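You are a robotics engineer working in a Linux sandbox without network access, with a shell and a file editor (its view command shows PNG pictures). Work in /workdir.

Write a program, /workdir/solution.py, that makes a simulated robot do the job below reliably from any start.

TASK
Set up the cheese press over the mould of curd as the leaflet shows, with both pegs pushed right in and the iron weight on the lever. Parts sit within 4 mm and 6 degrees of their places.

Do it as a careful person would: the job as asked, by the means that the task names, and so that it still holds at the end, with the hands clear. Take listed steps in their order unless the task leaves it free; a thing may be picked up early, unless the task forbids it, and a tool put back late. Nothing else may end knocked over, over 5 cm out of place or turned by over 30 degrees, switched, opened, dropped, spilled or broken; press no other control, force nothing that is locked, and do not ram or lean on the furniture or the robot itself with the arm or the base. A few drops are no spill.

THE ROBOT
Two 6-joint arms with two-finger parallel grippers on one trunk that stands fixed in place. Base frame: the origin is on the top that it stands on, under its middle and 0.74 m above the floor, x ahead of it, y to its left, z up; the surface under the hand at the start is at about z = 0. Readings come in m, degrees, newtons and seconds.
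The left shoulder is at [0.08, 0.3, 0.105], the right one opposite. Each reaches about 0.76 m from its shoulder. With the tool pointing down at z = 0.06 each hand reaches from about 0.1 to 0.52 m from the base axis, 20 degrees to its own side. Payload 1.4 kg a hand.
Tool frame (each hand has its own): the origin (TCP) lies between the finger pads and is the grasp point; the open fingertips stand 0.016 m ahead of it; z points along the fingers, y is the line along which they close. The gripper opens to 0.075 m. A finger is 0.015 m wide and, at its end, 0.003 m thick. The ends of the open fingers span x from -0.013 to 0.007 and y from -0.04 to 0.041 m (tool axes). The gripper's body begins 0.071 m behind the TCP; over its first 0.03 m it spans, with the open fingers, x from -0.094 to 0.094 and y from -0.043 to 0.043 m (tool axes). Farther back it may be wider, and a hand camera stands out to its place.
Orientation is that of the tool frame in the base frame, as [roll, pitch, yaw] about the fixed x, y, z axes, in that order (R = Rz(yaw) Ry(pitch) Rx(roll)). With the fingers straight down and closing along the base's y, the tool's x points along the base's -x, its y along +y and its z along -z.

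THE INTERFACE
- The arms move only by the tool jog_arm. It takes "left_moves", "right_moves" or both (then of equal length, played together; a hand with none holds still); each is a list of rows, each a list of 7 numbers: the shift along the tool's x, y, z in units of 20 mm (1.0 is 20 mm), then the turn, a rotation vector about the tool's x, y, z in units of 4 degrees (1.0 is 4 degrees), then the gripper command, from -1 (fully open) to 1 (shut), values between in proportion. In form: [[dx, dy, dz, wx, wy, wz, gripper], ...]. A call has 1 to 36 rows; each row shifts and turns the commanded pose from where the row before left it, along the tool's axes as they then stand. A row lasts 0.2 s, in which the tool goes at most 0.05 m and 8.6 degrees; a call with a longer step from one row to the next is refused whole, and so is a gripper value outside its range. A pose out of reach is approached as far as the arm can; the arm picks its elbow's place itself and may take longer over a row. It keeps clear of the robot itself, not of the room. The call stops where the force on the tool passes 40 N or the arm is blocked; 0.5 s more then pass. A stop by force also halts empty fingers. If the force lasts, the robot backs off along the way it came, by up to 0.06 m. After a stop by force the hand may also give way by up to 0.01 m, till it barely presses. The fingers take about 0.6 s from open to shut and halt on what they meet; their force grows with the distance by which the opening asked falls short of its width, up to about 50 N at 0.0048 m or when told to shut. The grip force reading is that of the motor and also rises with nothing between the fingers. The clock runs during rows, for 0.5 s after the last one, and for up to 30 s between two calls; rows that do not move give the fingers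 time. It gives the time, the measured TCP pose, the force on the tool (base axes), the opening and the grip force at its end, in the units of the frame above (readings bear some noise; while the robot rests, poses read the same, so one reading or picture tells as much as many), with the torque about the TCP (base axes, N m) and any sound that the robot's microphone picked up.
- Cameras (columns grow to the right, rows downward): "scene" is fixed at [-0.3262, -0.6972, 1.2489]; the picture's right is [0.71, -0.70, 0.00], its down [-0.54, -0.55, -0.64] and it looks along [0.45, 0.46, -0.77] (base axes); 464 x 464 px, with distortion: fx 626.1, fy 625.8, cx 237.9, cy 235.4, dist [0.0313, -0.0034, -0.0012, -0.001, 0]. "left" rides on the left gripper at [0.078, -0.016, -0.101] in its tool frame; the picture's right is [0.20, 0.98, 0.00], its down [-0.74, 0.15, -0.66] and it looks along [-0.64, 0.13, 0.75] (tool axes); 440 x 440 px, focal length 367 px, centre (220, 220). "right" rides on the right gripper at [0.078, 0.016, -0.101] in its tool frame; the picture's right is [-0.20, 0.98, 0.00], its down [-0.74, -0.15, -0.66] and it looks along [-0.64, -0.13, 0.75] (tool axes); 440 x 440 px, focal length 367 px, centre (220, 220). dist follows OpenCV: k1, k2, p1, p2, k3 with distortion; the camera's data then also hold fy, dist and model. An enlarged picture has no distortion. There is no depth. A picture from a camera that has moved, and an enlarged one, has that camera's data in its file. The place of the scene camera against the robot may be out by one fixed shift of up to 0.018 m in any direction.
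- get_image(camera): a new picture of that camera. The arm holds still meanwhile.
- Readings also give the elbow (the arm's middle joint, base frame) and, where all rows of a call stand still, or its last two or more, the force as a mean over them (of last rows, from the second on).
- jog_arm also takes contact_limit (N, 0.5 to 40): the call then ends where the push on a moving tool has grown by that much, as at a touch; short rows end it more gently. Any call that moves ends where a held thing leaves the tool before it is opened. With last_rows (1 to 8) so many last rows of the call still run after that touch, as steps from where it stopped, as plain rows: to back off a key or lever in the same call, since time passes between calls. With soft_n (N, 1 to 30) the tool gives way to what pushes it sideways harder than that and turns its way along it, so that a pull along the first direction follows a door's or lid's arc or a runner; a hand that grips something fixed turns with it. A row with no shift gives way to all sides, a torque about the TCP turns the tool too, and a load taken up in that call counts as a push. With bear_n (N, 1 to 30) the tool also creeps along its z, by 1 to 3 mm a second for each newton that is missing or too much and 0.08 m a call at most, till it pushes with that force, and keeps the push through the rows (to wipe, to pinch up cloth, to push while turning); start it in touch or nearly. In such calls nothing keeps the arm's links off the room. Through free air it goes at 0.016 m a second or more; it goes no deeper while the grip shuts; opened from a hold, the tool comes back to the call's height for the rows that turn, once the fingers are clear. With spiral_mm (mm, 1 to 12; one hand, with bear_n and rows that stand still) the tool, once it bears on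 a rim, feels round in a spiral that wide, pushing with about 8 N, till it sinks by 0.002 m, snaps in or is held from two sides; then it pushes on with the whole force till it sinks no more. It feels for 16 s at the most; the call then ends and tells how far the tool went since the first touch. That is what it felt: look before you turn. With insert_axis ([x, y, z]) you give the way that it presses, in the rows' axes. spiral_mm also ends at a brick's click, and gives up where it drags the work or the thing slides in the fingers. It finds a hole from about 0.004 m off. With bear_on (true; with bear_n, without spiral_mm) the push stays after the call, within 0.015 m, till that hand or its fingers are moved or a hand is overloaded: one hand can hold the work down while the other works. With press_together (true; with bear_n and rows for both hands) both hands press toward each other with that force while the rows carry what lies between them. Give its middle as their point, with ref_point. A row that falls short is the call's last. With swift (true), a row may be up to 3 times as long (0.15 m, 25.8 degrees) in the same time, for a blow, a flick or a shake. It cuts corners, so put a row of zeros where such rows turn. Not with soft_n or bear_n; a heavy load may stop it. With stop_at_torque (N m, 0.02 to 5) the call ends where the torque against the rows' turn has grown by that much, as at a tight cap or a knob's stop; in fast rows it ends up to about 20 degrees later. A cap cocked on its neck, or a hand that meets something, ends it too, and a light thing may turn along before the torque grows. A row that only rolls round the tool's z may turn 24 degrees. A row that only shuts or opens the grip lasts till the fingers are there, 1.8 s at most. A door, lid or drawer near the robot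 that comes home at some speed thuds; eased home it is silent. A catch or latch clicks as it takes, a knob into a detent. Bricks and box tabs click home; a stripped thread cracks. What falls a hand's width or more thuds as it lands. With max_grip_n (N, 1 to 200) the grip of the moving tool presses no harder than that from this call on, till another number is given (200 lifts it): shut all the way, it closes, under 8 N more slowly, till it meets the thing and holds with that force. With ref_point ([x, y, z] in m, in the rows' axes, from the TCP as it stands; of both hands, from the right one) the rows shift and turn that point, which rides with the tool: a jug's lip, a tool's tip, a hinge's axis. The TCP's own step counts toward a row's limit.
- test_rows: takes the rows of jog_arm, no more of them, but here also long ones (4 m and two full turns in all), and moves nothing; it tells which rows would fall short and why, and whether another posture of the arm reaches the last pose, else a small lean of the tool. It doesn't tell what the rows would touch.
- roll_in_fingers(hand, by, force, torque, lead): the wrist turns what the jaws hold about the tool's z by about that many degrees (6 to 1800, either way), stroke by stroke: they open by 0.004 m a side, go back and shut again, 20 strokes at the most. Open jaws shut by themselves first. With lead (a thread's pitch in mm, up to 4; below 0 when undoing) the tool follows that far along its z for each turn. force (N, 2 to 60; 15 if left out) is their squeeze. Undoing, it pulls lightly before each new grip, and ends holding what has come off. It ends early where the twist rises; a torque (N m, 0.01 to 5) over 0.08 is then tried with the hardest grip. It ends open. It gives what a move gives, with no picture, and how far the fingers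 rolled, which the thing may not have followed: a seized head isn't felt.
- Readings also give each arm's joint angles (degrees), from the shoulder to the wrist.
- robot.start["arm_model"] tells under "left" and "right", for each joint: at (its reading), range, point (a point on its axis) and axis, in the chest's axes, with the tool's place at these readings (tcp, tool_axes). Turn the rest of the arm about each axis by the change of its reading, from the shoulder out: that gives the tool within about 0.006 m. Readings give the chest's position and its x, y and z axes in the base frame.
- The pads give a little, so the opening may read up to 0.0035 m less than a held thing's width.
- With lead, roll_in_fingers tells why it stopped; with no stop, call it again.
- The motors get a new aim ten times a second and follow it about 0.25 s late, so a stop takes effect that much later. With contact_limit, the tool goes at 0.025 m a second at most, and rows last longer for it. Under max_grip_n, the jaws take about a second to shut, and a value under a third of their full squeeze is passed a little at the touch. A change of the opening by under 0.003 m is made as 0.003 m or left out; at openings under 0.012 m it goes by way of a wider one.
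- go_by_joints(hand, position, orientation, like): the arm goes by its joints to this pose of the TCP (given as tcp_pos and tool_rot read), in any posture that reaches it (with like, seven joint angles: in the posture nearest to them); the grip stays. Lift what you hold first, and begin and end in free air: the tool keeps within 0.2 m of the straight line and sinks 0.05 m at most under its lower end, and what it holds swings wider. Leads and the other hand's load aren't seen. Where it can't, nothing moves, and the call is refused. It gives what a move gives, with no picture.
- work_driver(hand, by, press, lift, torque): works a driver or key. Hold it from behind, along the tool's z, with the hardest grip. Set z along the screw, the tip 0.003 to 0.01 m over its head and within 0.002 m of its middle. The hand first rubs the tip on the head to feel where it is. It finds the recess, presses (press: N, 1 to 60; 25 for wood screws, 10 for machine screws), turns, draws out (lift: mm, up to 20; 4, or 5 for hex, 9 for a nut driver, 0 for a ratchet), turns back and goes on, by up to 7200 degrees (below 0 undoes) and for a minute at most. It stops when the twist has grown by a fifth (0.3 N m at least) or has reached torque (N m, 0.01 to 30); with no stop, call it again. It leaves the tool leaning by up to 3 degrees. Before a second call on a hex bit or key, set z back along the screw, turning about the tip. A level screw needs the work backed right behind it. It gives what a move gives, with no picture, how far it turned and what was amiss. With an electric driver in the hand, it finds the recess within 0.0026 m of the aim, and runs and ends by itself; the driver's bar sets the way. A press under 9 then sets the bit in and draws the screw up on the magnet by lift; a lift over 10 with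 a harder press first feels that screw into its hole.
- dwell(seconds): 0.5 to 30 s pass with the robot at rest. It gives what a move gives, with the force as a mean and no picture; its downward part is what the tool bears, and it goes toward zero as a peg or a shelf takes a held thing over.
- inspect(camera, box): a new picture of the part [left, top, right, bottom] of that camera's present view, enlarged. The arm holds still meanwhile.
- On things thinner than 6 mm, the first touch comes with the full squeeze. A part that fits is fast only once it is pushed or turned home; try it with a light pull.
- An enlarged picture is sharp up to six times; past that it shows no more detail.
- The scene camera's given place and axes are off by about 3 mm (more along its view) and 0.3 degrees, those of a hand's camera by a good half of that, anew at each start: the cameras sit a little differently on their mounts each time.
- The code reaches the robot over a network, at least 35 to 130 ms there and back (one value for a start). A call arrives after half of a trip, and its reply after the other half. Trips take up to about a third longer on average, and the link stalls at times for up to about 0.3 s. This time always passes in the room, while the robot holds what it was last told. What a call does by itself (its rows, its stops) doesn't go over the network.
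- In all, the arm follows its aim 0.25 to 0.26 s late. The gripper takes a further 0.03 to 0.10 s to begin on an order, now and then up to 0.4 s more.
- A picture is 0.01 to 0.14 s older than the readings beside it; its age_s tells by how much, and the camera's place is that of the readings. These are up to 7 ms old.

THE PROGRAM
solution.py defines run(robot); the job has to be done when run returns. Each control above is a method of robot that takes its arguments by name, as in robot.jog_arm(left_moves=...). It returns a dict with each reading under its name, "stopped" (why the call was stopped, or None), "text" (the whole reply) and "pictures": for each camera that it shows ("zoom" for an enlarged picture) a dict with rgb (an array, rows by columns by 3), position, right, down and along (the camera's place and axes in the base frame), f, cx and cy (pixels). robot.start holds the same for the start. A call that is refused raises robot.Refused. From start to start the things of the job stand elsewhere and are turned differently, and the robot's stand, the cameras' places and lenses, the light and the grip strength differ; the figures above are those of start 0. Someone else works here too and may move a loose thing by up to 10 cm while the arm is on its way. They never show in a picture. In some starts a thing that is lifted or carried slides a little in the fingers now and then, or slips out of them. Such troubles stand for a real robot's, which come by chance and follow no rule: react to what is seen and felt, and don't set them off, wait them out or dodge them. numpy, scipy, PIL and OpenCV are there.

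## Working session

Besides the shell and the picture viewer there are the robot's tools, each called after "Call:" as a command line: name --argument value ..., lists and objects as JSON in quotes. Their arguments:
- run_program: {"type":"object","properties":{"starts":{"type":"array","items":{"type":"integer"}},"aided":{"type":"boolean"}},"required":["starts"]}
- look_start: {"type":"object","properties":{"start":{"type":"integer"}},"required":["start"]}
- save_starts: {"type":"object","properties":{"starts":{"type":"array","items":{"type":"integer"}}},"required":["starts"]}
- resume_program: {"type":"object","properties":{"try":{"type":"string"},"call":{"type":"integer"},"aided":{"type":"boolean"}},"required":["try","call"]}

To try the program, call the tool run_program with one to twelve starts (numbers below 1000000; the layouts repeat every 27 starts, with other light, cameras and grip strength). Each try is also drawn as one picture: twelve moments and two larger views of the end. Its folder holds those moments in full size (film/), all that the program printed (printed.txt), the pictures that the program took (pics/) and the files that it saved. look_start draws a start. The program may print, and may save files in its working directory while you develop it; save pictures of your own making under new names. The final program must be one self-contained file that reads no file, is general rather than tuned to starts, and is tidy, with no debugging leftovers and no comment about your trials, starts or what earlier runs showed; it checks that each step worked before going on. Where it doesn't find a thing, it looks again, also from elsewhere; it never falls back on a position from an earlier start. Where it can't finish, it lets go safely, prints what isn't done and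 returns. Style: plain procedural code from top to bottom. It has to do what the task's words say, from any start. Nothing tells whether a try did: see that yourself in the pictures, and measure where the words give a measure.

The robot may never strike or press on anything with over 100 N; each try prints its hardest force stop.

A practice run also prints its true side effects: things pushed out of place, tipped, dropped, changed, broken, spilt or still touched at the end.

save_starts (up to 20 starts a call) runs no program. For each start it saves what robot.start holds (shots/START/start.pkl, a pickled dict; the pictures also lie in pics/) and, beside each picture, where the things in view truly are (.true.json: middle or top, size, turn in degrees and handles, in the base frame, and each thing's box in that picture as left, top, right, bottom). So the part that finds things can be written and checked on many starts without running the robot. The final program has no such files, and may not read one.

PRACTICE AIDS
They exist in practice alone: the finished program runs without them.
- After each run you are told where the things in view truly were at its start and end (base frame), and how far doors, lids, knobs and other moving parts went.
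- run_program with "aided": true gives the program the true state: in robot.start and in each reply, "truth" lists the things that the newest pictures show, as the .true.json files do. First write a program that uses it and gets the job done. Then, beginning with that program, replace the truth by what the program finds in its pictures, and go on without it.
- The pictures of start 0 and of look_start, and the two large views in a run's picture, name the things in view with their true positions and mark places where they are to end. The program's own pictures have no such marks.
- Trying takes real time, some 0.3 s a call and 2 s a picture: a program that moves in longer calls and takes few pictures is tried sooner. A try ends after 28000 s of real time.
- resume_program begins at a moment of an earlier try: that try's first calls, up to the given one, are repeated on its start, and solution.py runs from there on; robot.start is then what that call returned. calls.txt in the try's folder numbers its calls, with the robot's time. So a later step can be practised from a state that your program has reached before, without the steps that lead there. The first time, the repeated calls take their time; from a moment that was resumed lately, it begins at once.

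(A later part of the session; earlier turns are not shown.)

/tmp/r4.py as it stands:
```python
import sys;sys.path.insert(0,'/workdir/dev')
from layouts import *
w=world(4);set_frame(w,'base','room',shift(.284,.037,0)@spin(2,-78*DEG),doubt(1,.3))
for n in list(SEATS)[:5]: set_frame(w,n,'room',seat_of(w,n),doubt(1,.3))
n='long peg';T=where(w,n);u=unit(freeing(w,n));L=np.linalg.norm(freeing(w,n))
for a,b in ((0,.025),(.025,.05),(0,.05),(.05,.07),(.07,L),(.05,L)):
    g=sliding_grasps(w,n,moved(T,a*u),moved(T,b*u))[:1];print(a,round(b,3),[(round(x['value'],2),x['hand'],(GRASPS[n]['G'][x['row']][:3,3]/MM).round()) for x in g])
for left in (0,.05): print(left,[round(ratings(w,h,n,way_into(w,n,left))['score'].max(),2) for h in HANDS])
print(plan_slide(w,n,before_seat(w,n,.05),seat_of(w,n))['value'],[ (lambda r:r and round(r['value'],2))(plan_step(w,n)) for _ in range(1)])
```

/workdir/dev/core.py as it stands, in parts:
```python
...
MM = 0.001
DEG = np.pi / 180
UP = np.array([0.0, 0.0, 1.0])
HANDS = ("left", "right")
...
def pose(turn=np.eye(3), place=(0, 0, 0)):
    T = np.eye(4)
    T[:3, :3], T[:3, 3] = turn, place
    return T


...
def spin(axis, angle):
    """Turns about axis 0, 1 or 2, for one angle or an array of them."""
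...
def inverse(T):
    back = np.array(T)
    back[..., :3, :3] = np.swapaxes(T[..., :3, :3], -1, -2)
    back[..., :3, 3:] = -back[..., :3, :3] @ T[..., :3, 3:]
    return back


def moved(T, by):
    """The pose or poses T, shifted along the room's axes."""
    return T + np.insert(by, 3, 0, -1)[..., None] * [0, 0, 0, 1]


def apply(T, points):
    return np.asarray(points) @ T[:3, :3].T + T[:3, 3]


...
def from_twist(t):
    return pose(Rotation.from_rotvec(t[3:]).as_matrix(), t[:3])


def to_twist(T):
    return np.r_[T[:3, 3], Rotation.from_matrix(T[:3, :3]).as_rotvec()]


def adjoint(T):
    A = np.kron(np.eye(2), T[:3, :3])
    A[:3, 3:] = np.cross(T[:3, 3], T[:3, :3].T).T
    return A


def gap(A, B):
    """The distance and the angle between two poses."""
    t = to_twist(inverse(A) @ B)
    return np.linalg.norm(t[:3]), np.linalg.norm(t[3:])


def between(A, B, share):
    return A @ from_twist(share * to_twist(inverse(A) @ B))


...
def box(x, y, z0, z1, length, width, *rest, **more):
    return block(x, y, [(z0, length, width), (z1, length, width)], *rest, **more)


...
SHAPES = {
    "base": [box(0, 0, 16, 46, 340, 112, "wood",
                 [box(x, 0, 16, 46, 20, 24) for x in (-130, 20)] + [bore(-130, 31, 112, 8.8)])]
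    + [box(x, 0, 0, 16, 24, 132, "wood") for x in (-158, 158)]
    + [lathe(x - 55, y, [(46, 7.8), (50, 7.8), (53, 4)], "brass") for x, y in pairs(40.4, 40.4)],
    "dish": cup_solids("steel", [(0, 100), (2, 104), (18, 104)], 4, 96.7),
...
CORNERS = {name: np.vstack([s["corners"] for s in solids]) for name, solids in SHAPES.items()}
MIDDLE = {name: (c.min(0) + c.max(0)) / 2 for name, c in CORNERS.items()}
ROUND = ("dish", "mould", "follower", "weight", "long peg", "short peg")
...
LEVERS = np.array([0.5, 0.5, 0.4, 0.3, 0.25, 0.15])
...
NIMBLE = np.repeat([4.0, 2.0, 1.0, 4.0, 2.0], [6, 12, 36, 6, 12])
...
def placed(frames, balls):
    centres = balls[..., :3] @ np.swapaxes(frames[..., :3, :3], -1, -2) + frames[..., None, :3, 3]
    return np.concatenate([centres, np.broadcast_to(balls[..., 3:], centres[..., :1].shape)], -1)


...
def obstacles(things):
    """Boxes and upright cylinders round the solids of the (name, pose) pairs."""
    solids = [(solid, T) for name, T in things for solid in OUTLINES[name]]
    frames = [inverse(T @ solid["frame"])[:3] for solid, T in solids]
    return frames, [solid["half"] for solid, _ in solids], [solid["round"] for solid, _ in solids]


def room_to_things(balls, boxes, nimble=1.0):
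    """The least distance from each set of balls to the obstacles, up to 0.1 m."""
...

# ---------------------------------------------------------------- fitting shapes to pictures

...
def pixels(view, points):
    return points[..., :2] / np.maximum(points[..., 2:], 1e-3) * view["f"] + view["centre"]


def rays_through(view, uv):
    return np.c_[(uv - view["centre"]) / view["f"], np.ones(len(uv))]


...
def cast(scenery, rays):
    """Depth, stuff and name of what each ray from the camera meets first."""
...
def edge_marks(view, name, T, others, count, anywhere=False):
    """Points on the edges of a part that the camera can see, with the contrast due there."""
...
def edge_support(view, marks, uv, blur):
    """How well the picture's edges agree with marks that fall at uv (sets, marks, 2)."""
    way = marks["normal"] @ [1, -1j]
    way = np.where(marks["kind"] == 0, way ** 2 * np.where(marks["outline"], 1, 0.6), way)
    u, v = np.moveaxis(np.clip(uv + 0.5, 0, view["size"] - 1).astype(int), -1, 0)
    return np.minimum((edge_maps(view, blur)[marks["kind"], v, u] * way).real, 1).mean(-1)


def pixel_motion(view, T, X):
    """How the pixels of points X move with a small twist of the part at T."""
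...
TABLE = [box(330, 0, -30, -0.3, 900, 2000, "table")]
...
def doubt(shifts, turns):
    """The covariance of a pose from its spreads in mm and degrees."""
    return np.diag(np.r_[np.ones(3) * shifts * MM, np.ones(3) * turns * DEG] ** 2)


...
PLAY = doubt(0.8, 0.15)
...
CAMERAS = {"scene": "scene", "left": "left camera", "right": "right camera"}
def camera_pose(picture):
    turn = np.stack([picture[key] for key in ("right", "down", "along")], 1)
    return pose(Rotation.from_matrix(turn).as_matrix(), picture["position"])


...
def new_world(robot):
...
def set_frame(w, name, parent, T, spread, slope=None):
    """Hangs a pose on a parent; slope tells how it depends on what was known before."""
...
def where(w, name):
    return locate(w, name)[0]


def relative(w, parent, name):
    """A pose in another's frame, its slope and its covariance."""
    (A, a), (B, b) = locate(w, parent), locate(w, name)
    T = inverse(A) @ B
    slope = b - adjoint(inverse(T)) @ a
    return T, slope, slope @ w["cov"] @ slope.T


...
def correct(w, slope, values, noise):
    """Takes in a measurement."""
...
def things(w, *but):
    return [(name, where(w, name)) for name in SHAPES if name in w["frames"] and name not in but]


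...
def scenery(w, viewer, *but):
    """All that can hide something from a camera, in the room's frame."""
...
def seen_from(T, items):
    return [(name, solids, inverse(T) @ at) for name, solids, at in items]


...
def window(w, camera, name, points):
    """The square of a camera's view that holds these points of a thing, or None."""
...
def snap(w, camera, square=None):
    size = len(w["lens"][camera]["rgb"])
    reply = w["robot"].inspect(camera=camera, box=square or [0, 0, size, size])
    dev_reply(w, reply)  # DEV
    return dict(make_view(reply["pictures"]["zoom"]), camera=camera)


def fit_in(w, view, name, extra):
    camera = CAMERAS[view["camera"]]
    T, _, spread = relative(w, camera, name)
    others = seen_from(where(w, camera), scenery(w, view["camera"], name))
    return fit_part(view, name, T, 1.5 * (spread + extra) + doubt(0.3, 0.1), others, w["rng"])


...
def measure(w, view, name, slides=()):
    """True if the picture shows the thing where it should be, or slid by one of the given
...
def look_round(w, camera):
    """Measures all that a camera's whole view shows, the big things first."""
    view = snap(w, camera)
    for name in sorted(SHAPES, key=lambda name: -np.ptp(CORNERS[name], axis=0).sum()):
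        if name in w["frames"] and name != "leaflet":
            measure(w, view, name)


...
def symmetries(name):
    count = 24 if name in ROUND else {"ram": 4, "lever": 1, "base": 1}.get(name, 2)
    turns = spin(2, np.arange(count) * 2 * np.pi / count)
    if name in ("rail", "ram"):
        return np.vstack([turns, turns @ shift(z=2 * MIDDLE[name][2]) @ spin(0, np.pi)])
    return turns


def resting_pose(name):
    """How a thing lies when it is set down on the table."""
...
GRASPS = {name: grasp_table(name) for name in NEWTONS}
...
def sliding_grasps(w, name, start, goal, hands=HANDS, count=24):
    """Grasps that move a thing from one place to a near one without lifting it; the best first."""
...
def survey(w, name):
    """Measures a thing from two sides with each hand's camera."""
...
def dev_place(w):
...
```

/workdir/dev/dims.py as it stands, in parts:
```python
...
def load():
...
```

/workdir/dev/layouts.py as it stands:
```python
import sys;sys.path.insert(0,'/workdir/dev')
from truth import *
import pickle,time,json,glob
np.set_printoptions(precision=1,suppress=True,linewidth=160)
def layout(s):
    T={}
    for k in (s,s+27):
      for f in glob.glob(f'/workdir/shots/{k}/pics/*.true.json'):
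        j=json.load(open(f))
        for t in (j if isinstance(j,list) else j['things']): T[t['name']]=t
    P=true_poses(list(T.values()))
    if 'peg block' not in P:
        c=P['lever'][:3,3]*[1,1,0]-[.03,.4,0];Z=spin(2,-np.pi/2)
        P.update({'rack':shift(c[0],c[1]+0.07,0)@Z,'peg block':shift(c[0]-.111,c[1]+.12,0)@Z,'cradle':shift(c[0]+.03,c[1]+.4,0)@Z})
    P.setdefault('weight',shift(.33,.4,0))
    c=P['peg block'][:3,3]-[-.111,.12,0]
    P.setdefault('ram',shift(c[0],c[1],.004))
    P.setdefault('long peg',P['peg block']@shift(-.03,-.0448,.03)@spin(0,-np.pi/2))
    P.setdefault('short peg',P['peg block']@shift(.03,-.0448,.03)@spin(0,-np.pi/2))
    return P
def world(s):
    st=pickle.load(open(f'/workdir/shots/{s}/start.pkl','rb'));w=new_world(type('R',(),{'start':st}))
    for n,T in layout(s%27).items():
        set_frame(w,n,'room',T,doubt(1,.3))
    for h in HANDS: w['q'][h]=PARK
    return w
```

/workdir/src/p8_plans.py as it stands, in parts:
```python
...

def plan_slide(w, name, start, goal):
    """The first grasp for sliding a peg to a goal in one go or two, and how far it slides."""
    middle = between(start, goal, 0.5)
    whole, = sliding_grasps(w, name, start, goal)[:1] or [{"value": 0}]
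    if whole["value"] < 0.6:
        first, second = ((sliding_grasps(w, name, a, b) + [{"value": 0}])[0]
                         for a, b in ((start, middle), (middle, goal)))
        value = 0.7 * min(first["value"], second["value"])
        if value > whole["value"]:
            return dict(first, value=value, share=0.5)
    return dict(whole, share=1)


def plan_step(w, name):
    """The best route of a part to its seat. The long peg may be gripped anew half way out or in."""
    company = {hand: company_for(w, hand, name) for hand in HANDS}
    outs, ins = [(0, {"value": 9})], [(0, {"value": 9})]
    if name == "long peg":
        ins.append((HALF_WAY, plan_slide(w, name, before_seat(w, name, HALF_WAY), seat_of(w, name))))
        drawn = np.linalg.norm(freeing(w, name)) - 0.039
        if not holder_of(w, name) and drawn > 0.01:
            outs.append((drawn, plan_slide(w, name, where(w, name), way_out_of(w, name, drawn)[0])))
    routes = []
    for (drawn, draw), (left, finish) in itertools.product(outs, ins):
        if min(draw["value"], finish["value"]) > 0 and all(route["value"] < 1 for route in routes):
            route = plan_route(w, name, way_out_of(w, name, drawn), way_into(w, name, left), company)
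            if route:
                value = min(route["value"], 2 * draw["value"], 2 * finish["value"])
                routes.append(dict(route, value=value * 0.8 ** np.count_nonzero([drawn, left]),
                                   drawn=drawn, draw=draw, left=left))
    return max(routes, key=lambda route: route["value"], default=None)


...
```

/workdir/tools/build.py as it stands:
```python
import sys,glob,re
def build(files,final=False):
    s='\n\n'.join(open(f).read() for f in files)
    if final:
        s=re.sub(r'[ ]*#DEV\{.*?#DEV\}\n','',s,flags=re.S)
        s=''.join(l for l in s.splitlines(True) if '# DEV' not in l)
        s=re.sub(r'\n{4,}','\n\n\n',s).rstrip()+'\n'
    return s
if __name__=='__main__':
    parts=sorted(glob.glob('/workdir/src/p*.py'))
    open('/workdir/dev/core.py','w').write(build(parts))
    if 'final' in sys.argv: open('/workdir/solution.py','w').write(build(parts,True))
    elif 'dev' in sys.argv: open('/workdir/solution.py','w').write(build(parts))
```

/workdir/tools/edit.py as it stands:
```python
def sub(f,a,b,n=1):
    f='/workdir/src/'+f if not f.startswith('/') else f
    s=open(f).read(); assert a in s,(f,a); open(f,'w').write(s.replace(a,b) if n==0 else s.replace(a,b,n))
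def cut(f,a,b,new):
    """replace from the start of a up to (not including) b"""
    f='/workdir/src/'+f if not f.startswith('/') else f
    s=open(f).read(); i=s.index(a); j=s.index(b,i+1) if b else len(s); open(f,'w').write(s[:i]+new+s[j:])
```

```bash
cd /workdir; export OMP_NUM_THREADS=1 OPENBLAS_NUM_THREADS=1; cat >> /tmp/r6.py <<'E'
print()
for i in np.argsort(-parts.min(1))[[0,2]]:
  for d in (0,.025):
    B=placed(moved(tools[k[i]],d*u),tab[h][rows[k[i]]])
    for nm,Tn in things(w,n):
        dd=room_to_things(B[:,None],obstacles([(nm,Tn)]))
        j=(dd*NIMBLE).argmin()
        if dd[j]*NIMBLE[j]<.012: print(d,nm,j,tab[h][rows[k[i]]][j]/MM,dd[j]/MM,B[j]/MM)
E
time python3 /tmp/r6.py | tail -n +11
```

```text
0 peg block 9 [-12.  -24.9 -11.    7. ] 0.49183821409442324 [ 248.8 -374.9   51.     7. ]
0 peg block 62 [-12.   12.9 -11.    7. ] 0.689603370785794 [ 249.5 -337.1   51.5    7. ]
real	0m14.827s
user	0m14.441s
sys	0m0.345s
```

```bash
cd /workdir; export OMP_NUM_THREADS=1 OPENBLAS_NUM_THREADS=1; python3 - <<'E'
import sys;sys.path.insert(0,'tools')
from edit import sub,cut
cut('p8_plans.py','def plan_slide','def plan_step','''def plan_slide(w, name, start, goal, shares=(0.5, 0.2)):
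    """The first grasp for sliding a peg to a goal, in one go or more, and how far it slides."""
    plan = dict((sliding_grasps(w, name, start, goal) + [{"value": 0}])[0], share=1)
    for k, share in enumerate(shares):
        if plan["value"] < 1.2 * share:
            middle = between(start, goal, share)
            first = plan_slide(w, name, start, middle, ())
            value = 0.7 * min(first["value"], plan_slide(w, name, middle, goal, shares[:k])["value"])
            if value > plan["value"]:
                plan = dict(first, value=value, share=share)
    return plan


''')
E
python3 tools/build.py dev; cat >> /tmp/r4.py <<'E'
print({k:v for k,v in plan_slide(w,n,T,moved(T,.05*u)).items() if k!='G'})
for a,b in ((0,.01),(.01,.03),(.03,.05),(.01,.05)):
    g=sliding_grasps(w,n,moved(T,a*u),moved(T,b*u))[:1];print(a,round(b,3),[(round(x['value'],2),x['hand'],(GRASPS[n]['G'][x['row']][:3,3]/MM).round()) for x in g])
E
time python3 /tmp/r4.py | tail -6
```

```text
0.836 [np.float64(0.26)]
{'hand': 'left', 'row': np.int64(106), 'back': np.int64(0), 'value': np.float64(0.19023761254832777), 'share': 0.2}
0 0.01 [(np.float64(0.27), 'left', array([ 11.,   0., -13.]))]
0.01 0.03 [(np.float64(0.52), 'left', array([ 4.,  0., -8.]))]
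0.03 0.05 [(np.float64(0.45), 'left', array([ 8.,  0., -5.]))]
0.01 0.05 [(np.float64(0.14), 'left', array([  9.,   0., -10.]))]
real	0m51.631s
user	0m46.304s
sys	0m5.239s
```

```bash
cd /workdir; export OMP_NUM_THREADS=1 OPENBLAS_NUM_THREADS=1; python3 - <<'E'
import pickle,cv2,numpy as np
rows=[]
for s in (30,33,41,31,11,24):
    st,tr,out=pickle.load(open(f'runs/019_start{s}/survey.pkl','rb'))
    rows.append(np.hstack([cv2.resize(o['pics'][0][1]['rgb'][...,::-1],(300,300),interpolation=cv2.INTER_AREA) for o in out]+[np.zeros((300,300,3),np.uint8)]*(5-len(out))))
cv2.imwrite('v/a.png',np.vstack(rows[:4]))
E
```

```text
(no output)
```

View /workdir/v/a.png

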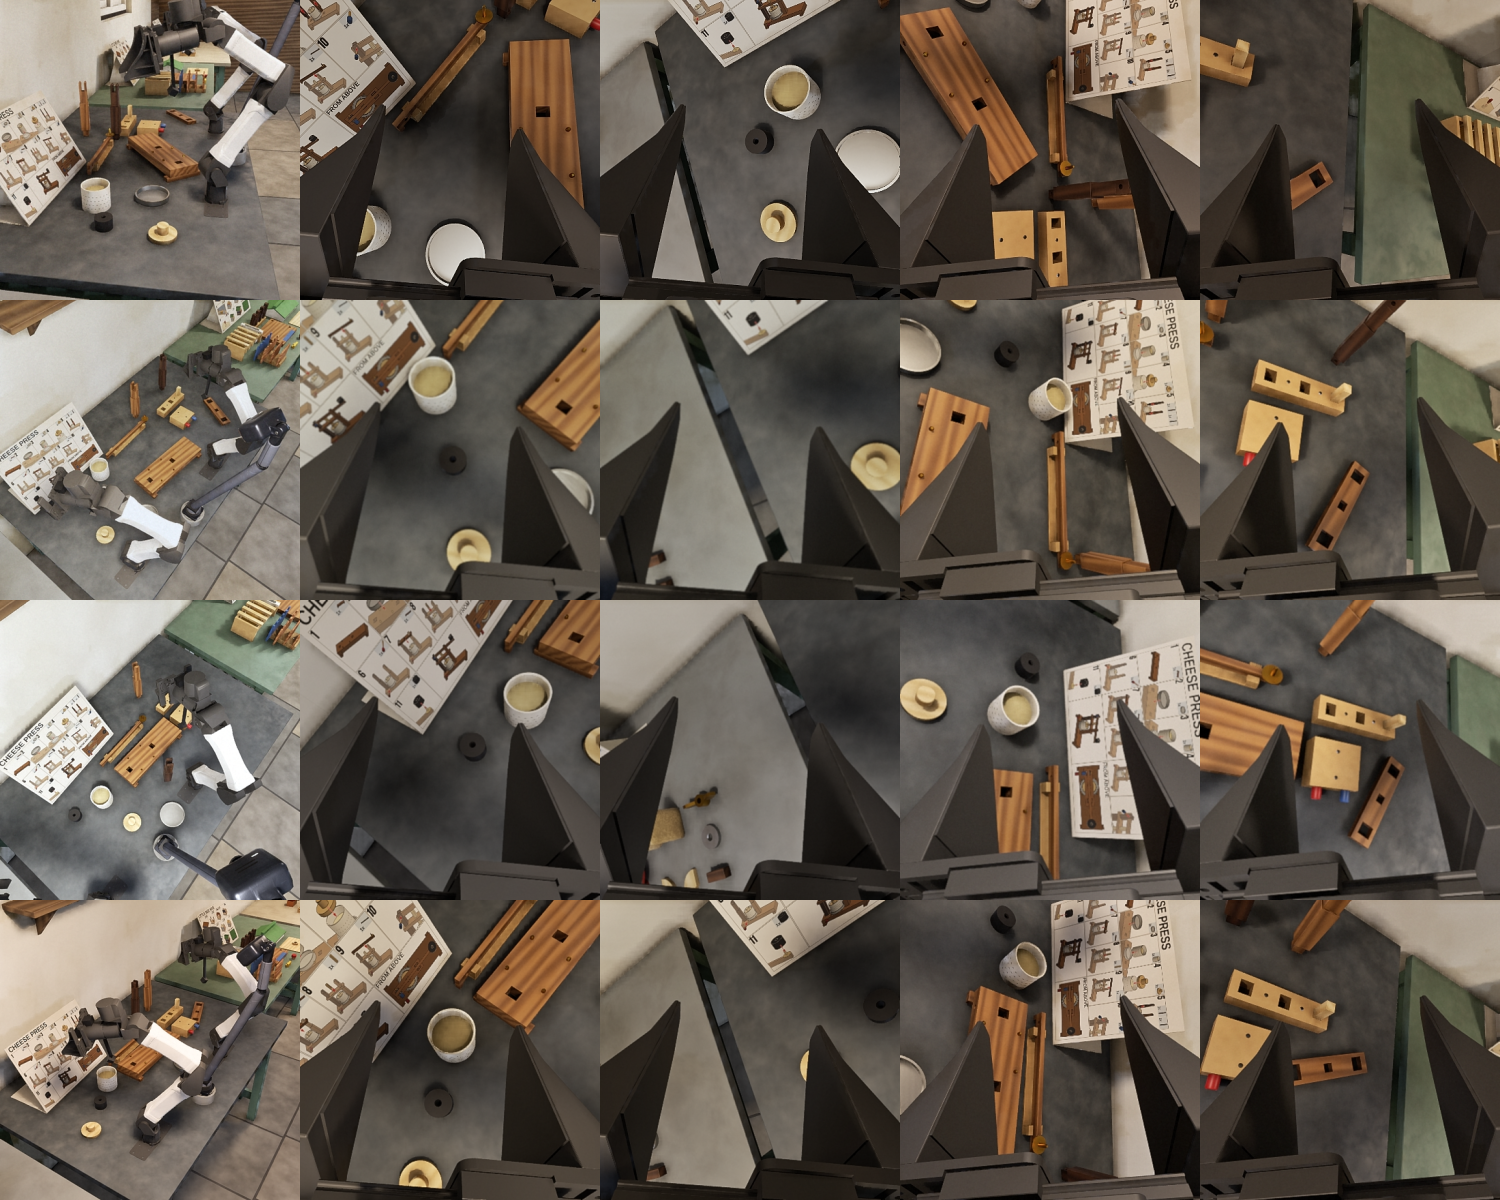

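```bash
cd /workdir; export OMP_NUM_THREADS=1 OPENBLAS_NUM_THREADS=1; python3 - <<'E'
import sys;sys.path.insert(0,'/workdir/dev')
from layouts import *
ims=[]
xs=np.arange(.9,-.25,-.006);ys=np.arange(1.1,-1.1,-.006)
X,Y=np.meshgrid(xs,ys,indexing='ij');P=np.stack([X,Y,0*X],-1).reshape(-1,3)
for s in range(28):
    st=pickle.load(open(f'/workdir/shots/{s}/start.pkl','rb'));p=st['pictures']['scene']
    C=apply(inverse(camera_pose(p)),P);uv=(C[:,:2]/C[:,2:]*p['f']+[p['cx'],p['cy']]).reshape(*X.shape,2).astype(np.float32)
    im=cv2.remap(p['rgb'][...,::-1].copy(),uv,None,cv2.INTER_LINEAR)
    f=lambda x,y:(int((1.1-y)/.006),int((.9-x)/.006))
    cv2.rectangle(im,f(.1,.55),f(.6,-.55),(0,255,0),1);cv2.rectangle(im,f(0,.8),f(.72,-.8),(0,0,255),1);cv2.putText(im,str(s),(3,14),0,.5,(0,255,255))
    ims.append(im)
cv2.imwrite('v/a.png',np.vstack([np.hstack(ims[i:i+4]) for i in range(0,28,4)]))
E
```

```text
(no output)
```

View /workdir/v/a.png

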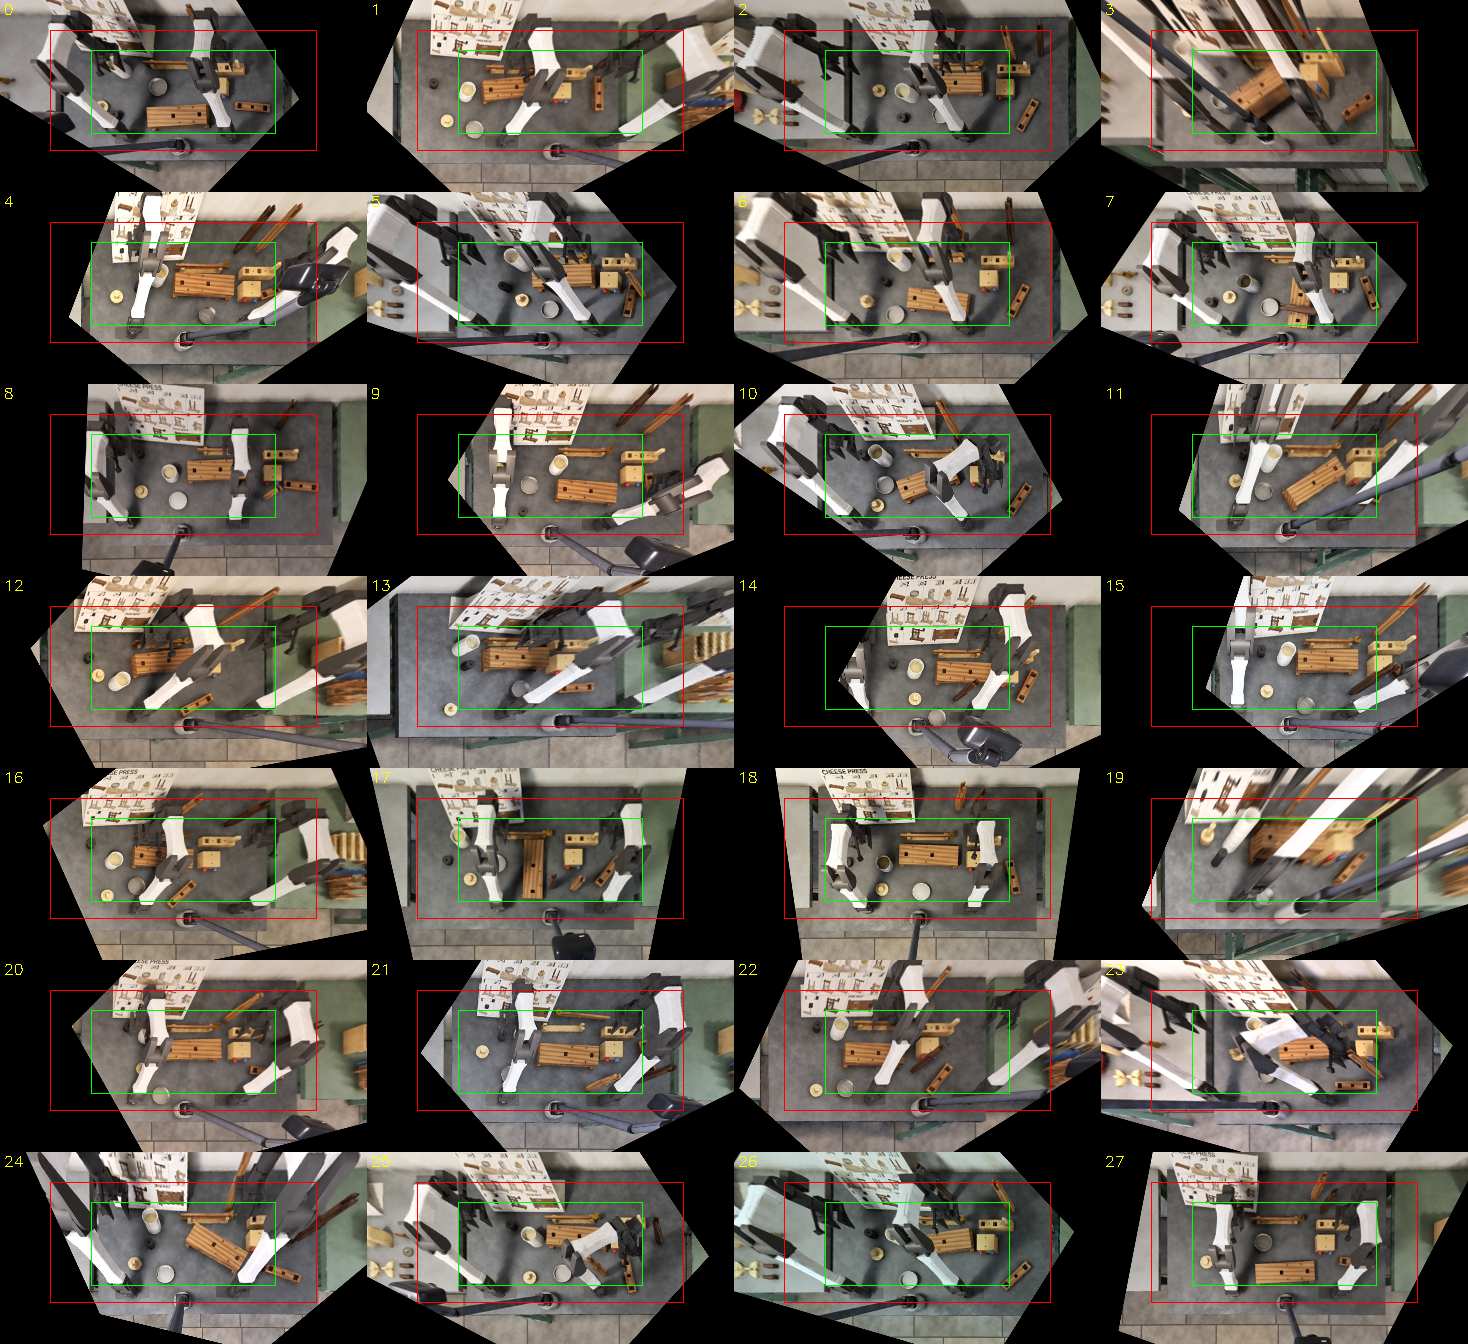

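```bash
cd /workdir; export OMP_NUM_THREADS=1 OPENBLAS_NUM_THREADS=1; cat tools/build.py
cat > src/p7b_search.py <<'E'
# ---------------------------------------------------------------- searching pictures

def rests(name):
    """The ways in which a thing can lie on a flat top, the usual one first; its middle is over
    the origin."""
    side, edge = spin(1, np.pi / 2), spin(0, np.pi / 2)
    turns = [np.eye(4)]
    if "post" in name:
        turns += [side, edge]
    elif name == "lever":
        turns += [spin(1, 2.3 * DEG), edge @ spin(2, 2.3 * DEG), inverse(edge) @ spin(2, -2.3 * DEG)]
    elif name in ("long peg", "short peg", "ram", "rail"):
        turns += [edge if name == "rail" else resting_pose(name)]
    poses = [moved(T, -np.r_[apply(T, MIDDLE[name])[:2], apply(T, CORNERS[name])[:, 2].min()]) for T in turns]
    if name == "lever":
        poses[0] = moved(poses[0], -0.0093 * UP)
    return poses


def survey_view(w, camera):
    """A camera's whole view, with a grid of rays and how far each is free of what is known."""
    view = snap(w, camera)
    uv = np.mgrid[2:view["size"] - 2:2, 2:view["size"] - 2:2].reshape(2, -1).T
    tiles = uv * (4 if camera == "scene" else 5) // view["size"] @ (1, 5)
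    return dict(view, rays=rays_through(view, uv), tiles=tiles)


def candidates(w, view, name, rest):
    """For each tile of a view and each heading: the best score and pose of a thing at rest."""
    camera = where(w, CAMERAS[view["camera"]])
    back, rays = inverse(camera), view["rays"]
    free = cast(seen_from(camera, scenery(w, view["camera"], name)), rays)[0]
    depth = (apply(rest, MIDDLE[name])[2] - camera[2, 3]) / np.minimum(rays @ camera[2, :3], -1e-3)
    places = apply(camera, rays * depth[:, None]) * [1, 1, 0]
    possible = (depth > 0.12) & (depth < free) & (abs(places - (0.36, 0, 0)) < (0.38, 0.9, 1)).all(1)
    reach = np.linalg.norm(apply(rest, CORNERS[name])[:, :2], axis=1).max()
    found = []
    for tile in np.unique(view["tiles"][possible]):
        group = possible & (view["tiles"] == tile)
        centre, size = places[group].mean(0), reach * view["f"] / depth[group].mean()
        blur = 2 if size < 30 else 3 if size < 80 else 5
        offsets = (places[group] - centre)[::1 + blur // 2] @ camera[:3, :3]
        count = 1 if name in ROUND and rest[2, 2] > 0.9 else int(max(2 * size / blur, 12))
        for heading in spin(2, np.arange(count) * 2 * np.pi / count):
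            T = moved(heading @ rest, centre)
            marks = edge_marks(view, name, back @ T, [("table", TABLE, back)], 30, True)
            if len(marks["X"]) >= 12:
                score = edge_support(view, marks, pixels(view, marks["X"] + offsets[:, None]), blur)
                found.append((score.max(), moved(T, camera[:3, :3] @ offsets[score.argmax()])))
    return found


def supposing(w, camera, name, T):
    """A copy of what is known, in which a camera sees a thing as if it stood at T."""
    w = dict(w, frames=dict(w["frames"]), cov=w["cov"].copy(), errors=dict(w["errors"]))
    about = adjoint(pose(T[:3, :3].T))
    set_frame(w, name, "room", T, about @ doubt((200, 200, 0.7), (0.2, 0.2, 30)) @ about.T)
    seen, slope, _ = relative(w, CAMERAS[camera], name)
    middle = apply(seen, MIDDLE[name])
    rows = np.vstack([pixel_motion({"f": middle[2] / 0.004}, seen, middle[None])[0].T,
                      np.r_[0, 0, 0, T[2, :3]] / (6 * DEG)])
    correct(w, rows @ slope, np.zeros(3), np.eye(3))
    return w
E
cat > dev/offline.py <<'E'
import sys;sys.path.insert(0,'/workdir/dev')
from layouts import *
import core
class Fake:
    def __init__(s,path):
        s.start,s.truth,s.out=pickle.load(open(path,'rb'));s.k=0;s.cache={};s.n=0
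    def at(s,w,k):
        s.k=k;o=s.out[k]
        for h in HANDS:
            q=o['q'][h];keep=np.exp(-np.linalg.norm((q-w['q'][h])*LEVERS)/0.08);p,T=w['frames'][h]
            sl=np.zeros((6,len(w['cov'])));sl[:,w['block'][h]]=keep*np.eye(6)
            set_frame(w,h,p,from_twist(keep*to_twist(T)),(1-keep**2)*PLAY,sl)
        w['q']=dict(o['q']);w['width']=dict(o['width']);return o['camera']
    def inspect(s,camera,box):
        o=s.out[s.k if camera!='scene' else 0];assert o['camera']==camera;s.n+=1
        full=o['pics'][0][1];size=len(full['rgb']);side=box[2]-box[0]
        if side==size: return {'pictures':{'zoom':full}}
        n=int(round((len(o['pics'])-1)**.5))
        if id(o) not in s.cache:
            M=np.zeros((size*n,size*n,3),np.uint8)
            for b,p in o['pics'][1:]: M[b[1]*n:b[3]*n,b[0]*n:b[2]*n]=p['rgb']
            s.cache[id(o)]=M
        crop=s.cache[id(o)][box[1]*n:box[3]*n,box[0]*n:box[2]*n];z=size/side
        rgb=cv2.resize(crop,(size,size),interpolation=cv2.INTER_AREA if len(crop)>size else cv2.INTER_CUBIC)
        return {'pictures':{'zoom':dict(full,rgb=rgb,f=full['f']*z,cx=(full['cx']-box[0])*z,cy=(full['cy']-box[1])*z)}}
def opened(path):
    r=Fake(path);w=new_world(r);w['truth']={t['name']:t for t in r.truth}
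    t=dict(w,frames={},cov=w['cov'].copy());dev_place(t);P={n:T for n,(p,T) in t['frames'].items()}
    return r,w,P
def err(n,A,B):
    best=min(((np.linalg.norm(apply(A@S,MIDDLE[n])-apply(B,MIDDLE[n])),gap(A@S,B)[1]) for S in (symmetries(n) if n!='peg block' else spin(2,np.array([0,np.pi])))),key=lambda x:x[1])
    return '%3.0fmm %3.0fd'%(best[0]/MM,best[1]/DEG)
SURVEYS=sorted(glob.glob('/workdir/runs/*/survey.pkl'))
SURVEYS=[p for p in SURVEYS if int(p.split('/')[-2][:3])>=19]
E
python3 tools/build.py dev; cat > /tmp/s1.py <<'E'
import sys;sys.path.insert(0,'/workdir/dev')
from offline import *
r,w,P=opened(SURVEYS[int(sys.argv[1])]);cam=r.at(w,0);view=survey_view(w,cam)
for n in ('leaflet','base','mould','peg block','rack','lever','rail','plain post','drilled post','dish','follower','weight'):
    t=time.time();c=sorted(candidates(w,view,n,rests(n)[0]),key=lambda x:-x[0]);t=time.time()-t
    top=[]
    for s,T in c:
        if all(gap(T,U)[0]>.03 for _,U in top): top.append((s,T))
    o=[]
    for s,T in top[:3]:
        f=fit_in(supposing(w,cam,n,T),view,n,0)
        o.append('%.2f %s q%.2f'%(s,err(n,T,P[n]),f['quality'] if f else 0))
    print('%-12s %4.1fs'%(n,t),' | '.join(o),flush=True)
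    set_frame(w,n,'room',P[n],doubt(3,.3))
E
python3 /tmp/s1.py 0 & python3 /tmp/s1.py 3 > /tmp/o3; wait; echo; cat /tmp/o3
```

```text
import sys,glob,re
def build(files,final=False):
    s='\n\n'.join(open(f).read() for f in files)
    if final:
        s=re.sub(r'[ ]*#DEV\{.*?#DEV\}\n','',s,flags=re.S)
        s=''.join(l for l in s.splitlines(True) if '# DEV' not in l)
        s=re.sub(r'\n{4,}','\n\n\n',s).rstrip()+'\n'
    return s
if __name__=='__main__':
    parts=sorted(glob.glob('/workdir/src/p*.py'))
    open('/workdir/dev/core.py','w').write(build(parts))
    if 'final' in sys.argv: open('/workdir/solution.py','w').write(build(parts,True))
    elif 'dev' in sys.argv: open('/workdir/solution.py','w').write(build(parts))
leaflet       0.8s 0.38 1203mm  56d q0.27 | 0.38 382mm   0d q0.11 | 0.37 445mm   9d q0.16
base          1.1s 0.59  13mm 176d q0.61 | 0.40 130mm 176d q0.27 | 0.38 367mm   8d q0.23
mould         0.1s 0.39 460mm   1d q0.32 | 0.36 286mm   1d q0.29 | 0.34 896mm   1d q0.18
peg block     0.5s 0.49 101mm  50d q0.34 | 0.39 394mm  50d q0.24 | 0.39  92mm  10d q0.34
rack          0.5s 0.46 213mm  48d q0.46 | 0.45  24mm   7d q0.72 | 0.43 300mm  50d q0.53
lever         0.9s 0.57  95mm 171d q0.27 | 0.50 512mm 137d q0.43 | 0.42 313mm 133d q0.32
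rail          0.6s 0.53 421mm  70d q0.50 | 0.52 341mm  20d q0.47 | 0.40 407mm  33d q0.53
plain post    0.3s 0.71 257mm  15d q0.62 | 0.70  25mm  15d q0.60 | 0.67 269mm  15d q0.63
drilled post  0.3s 0.70  44mm  39d q0.60 | 0.68 226mm  39d q0.57 | 0.68 224mm   9d q0.50
dish          0.1s 0.58 189mm   6d q0.00 | 0.38 690mm   6d q0.00 | 0.37 954mm   6d q0.30
follower      0.1s 0.62  12mm   4d q0.68 | 0.50 865mm   4d q0.66 | 0.36 514mm   4d q0.51
weight        0.1s 0.61  27mm   2d q0.68 | 0.46 655mm   2d q0.18 | 0.44 428mm   2d q0.31

leaflet       1.0s 0.39 393mm   2d q0.14 | 0.35 1071mm  71d q0.13 | 0.35 1046mm  84d q0.12
base          1.0s 0.41 604mm  39d q0.40 | 0.33 634mm 152d q0.42 | 0.31 372mm 162d q0.18
mould         0.1s 0.65  18mm   2d q0.81 | 0.35 315mm   2d q0.35 | 0.35 511mm   2d q0.23
peg block     0.5s 0.44 549mm  30d q0.27 | 0.44 462mm  50d q0.41 | 0.42 118mm  30d q0.19
rack          0.6s 0.56 123mm  23d q0.69 | 0.49 290mm  30d q0.39 | 0.49  22mm   3d q0.60
lever         1.0s 0.53 512mm 146d q0.49 | 0.40 403mm  16d q0.27 | 0.34  79mm   7d q0.65
rail          0.6s 0.62  24mm   2d q0.86 | 0.38 380mm  20d q0.41 | 0.36 402mm   8d q0.44
plain post    0.3s 0.79  19mm  20d q0.55 | 0.38 209mm  20d q0.23 | 0.33 362mm  20d q0.32
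drilled post  0.4s 0.73  97mm  22d q0.54 | 0.36 322mm  68d q0.16 | 0.32 303mm  82d q0.16
dish          0.1s 0.49 565mm   6d q0.00 | 0.33 843mm   6d q0.24 | 0.31 435mm   6d q0.27
follower      0.1s 0.49  11mm   1d q0.58 | 0.39 907mm   1d q0.42 | 0.22 1256mm   1d q0.13
weight        0.1s 0.56  14mm   0d q0.57 | 0.56 402mm   0d q0.35 | 0.46 1004mm   0d q0.24
```

```bash
cd /workdir; export OMP_NUM_THREADS=1 OPENBLAS_NUM_THREADS=1; cat > /tmp/s2.py <<'E'
import sys;sys.path.insert(0,'/workdir/dev')
from offline import *
from collections import defaultdict
D=defaultdict(list);W=[]
for path in SURVEYS[int(sys.argv[1])::2]:
    r,w,P=opened(path);dev_place(w)
    for rep in range(2):
      for k in range(len(r.out)):
        cam=r.at(w,k);look_round(w,cam)
        for n in SHAPES:
            sq=window(w,cam,n,CORNERS[n])
            if sq is None: continue
            v=snap(w,cam,sq)
            ok=measure(w,v,n,(3,12))
            if rep and ok:
                uv=np.mgrid[2:v['size']:4,2:v['size']:4].reshape(2,-1).T
                d,st,ow=cast(seen_from(where(w,CAMERAS[cam]),scenery(w,cam)),rays_through(v,uv))
                t=v['tones'][uv[:,1],uv[:,0]]
                if (st=='table').sum()<100: continue
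                ref=np.median(t[st=='table'],0)
                m=(ow==n)&(st==SHAPES[n][0]['stuff'])
                if m.sum()>30: D[n].append((cam=='scene',*(np.median(t[m],0)-ref),fit_in(w,v,n,0)['quality'],*ref))
    pickle.dump({n:where(w,n) for n in SHAPES},open(path.replace('survey','good'),'wb'))
    print(path[-19:-11],'leaflet',(where(w,'leaflet')[:3,3]-P['leaflet'][:3,3])/MM,flush=True)
pickle.dump(dict(D),open('/tmp/col%s.pkl'%sys.argv[1],'wb'))
E
python3 /tmp/s2.py 0 & python3 /tmp/s2.py 1; wait; python3 - <<'E'
import pickle,numpy as np
A,B=(pickle.load(open(f'/tmp/col{i}.pkl','rb')) for i in (0,1))
for n in A:
    x=np.array(A[n]+B.get(n,[]),float)
    print('%-12s'%n,len(x),' | '.join(' '.join('%5.2f'%v for v in np.percentile(x[:,c],(0,10,50,90,100))) for c in (1,2,3)),'q %.2f %.2f'%tuple(np.percentile(x[:,4],(10,50))))
x=np.array(A['base']+B['base']);print(x[:,5:].min(0),x[:,5:].max(0))
E
```

```text
_start24 leaflet [ 1.2  0.4 -0.6]
_start11 leaflet [2.2 2.4 1. ]
_start31 leaflet [ 2.2 -0.7  0.7]
_start30 leaflet [ 4.8 -3.9 -4. ]
_start41 leaflet [0.1 0.6 1.3]
_start33 leaflet [-5.3  5.5  1.1]
base         17  0.07  0.21  0.28  0.43  0.44 |  0.60  0.64  0.71  0.76  0.81 |  0.26  0.28  0.32  0.34  0.36 q 0.58 0.69
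dish         11 -0.51  0.21  0.53  0.71  0.92 |  0.00  0.00  0.06  0.10  0.10 | -0.00 -0.00  0.02  0.04  0.04 q 0.61 0.74
mould        18  0.32  0.57  0.68  0.88  0.99 |  0.02  0.04  0.13  0.31  0.49 |  0.00  0.02  0.05  0.08  0.13 q 0.55 0.63
drilled post 10 -0.65 -0.59 -0.47 -0.44 -0.44 |  0.41  0.45  0.51  0.57  0.61 |  0.29  0.29  0.32  0.35  0.38 q 0.51 0.57
plain post   9 -0.04  0.02  0.11  0.14  0.18 |  0.71  0.77  0.81  0.85  0.86 |  0.34  0.36  0.37  0.38  0.38 q 0.57 0.61
long peg     10 -0.22 -0.20 -0.01  0.20  0.22 |  0.99  1.00  1.08  1.19  1.32 |  0.94  0.95  1.05  1.14  1.24 q 0.57 0.67
rail         9 -0.44 -0.32  0.14  0.18  0.19 |  0.57  0.61  0.73  0.78  0.78 |  0.30  0.31  0.34  0.37  0.38 q 0.60 0.69
ram          6  0.49  0.55  0.62  0.66  0.67 |  0.43  0.44  0.49  0.53  0.55 |  0.13  0.14  0.16  0.21  0.22 q 0.42 0.47
lever        19 -0.35 -0.13  0.00  0.12  0.24 |  0.63  0.73  0.78  0.85  0.88 |  0.31  0.34  0.36  0.38  0.39 q 0.60 0.72
short peg    4  0.06  0.07  0.12  0.24  0.27 | -0.68 -0.66 -0.61 -0.58 -0.57 | -0.27 -0.26 -0.23 -0.21 -0.21 q 0.39 0.47
weight       11 -0.78 -0.61 -0.42 -0.19 -0.15 | -0.00  0.01  0.08  0.10  0.10 |  0.02  0.03  0.05  0.06  0.06 q 0.39 0.57
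rack         13  0.21  0.27  0.51  0.60  0.66 |  0.53  0.54  0.58  0.63  0.64 |  0.18  0.18  0.22  0.24  0.24 q 0.60 0.70
peg block    11  0.05  0.56  0.69  0.91  0.94 |  0.45  0.46  0.52  0.60  0.62 |  0.12  0.13  0.17  0.21  0.23 q 0.56 0.64
cradle       17  0.26  0.29  0.39  0.50  0.55 |  0.61  0.62  0.64  0.68  0.70 |  0.21  0.21  0.24  0.26  0.27 q 0.43 0.57
leaflet      16  0.58  0.66  0.87  0.96  1.04 | -0.01 -0.01  0.05  0.06  0.09 | -0.01 -0.00  0.02  0.03  0.04 q 0.41 0.68
follower     3  0.55  0.57  0.64  0.70  0.71 |  0.30  0.32  0.36  0.47  0.50 |  0.07  0.07  0.08  0.14  0.16 q 0.38 0.38
[ 4.22802353 -0.05633759 -0.02800775] [4.70761681 0.20434046 0.10187435]
```

```bash
cd /workdir; export OMP_NUM_THREADS=1 OPENBLAS_NUM_THREADS=1; python3 - <<'E'
import pickle,cv2,numpy as np
st,tr,out=pickle.load(open(f'runs/019_start33/survey.pkl','rb'))
for o in out[:3]:
    F=o['pics'][0][1]['rgb'].astype(float)
    print(o['camera'],[tuple(np.round(p['rgb'].mean((0,1))/F[b[1]:b[3],b[0]:b[2]].mean((0,1)),2)[[0,2]].tolist()) for b,p in o['pics'][1:9]])
E
```

```text
scene [(0.94, 0.92), (0.86, 0.82), (0.81, 0.79), (0.79, 0.75), (0.88, 0.83), (0.82, 0.8), (0.87, 0.85), (0.82, 0.8)]
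left [(0.93, 0.92), (1.1, 1.11), (1.07, 1.07), (1.1, 1.11)]
left [(1.08, 1.08), (1.11, 1.12), (1.04, 1.04), (1.22, 1.24)]
```

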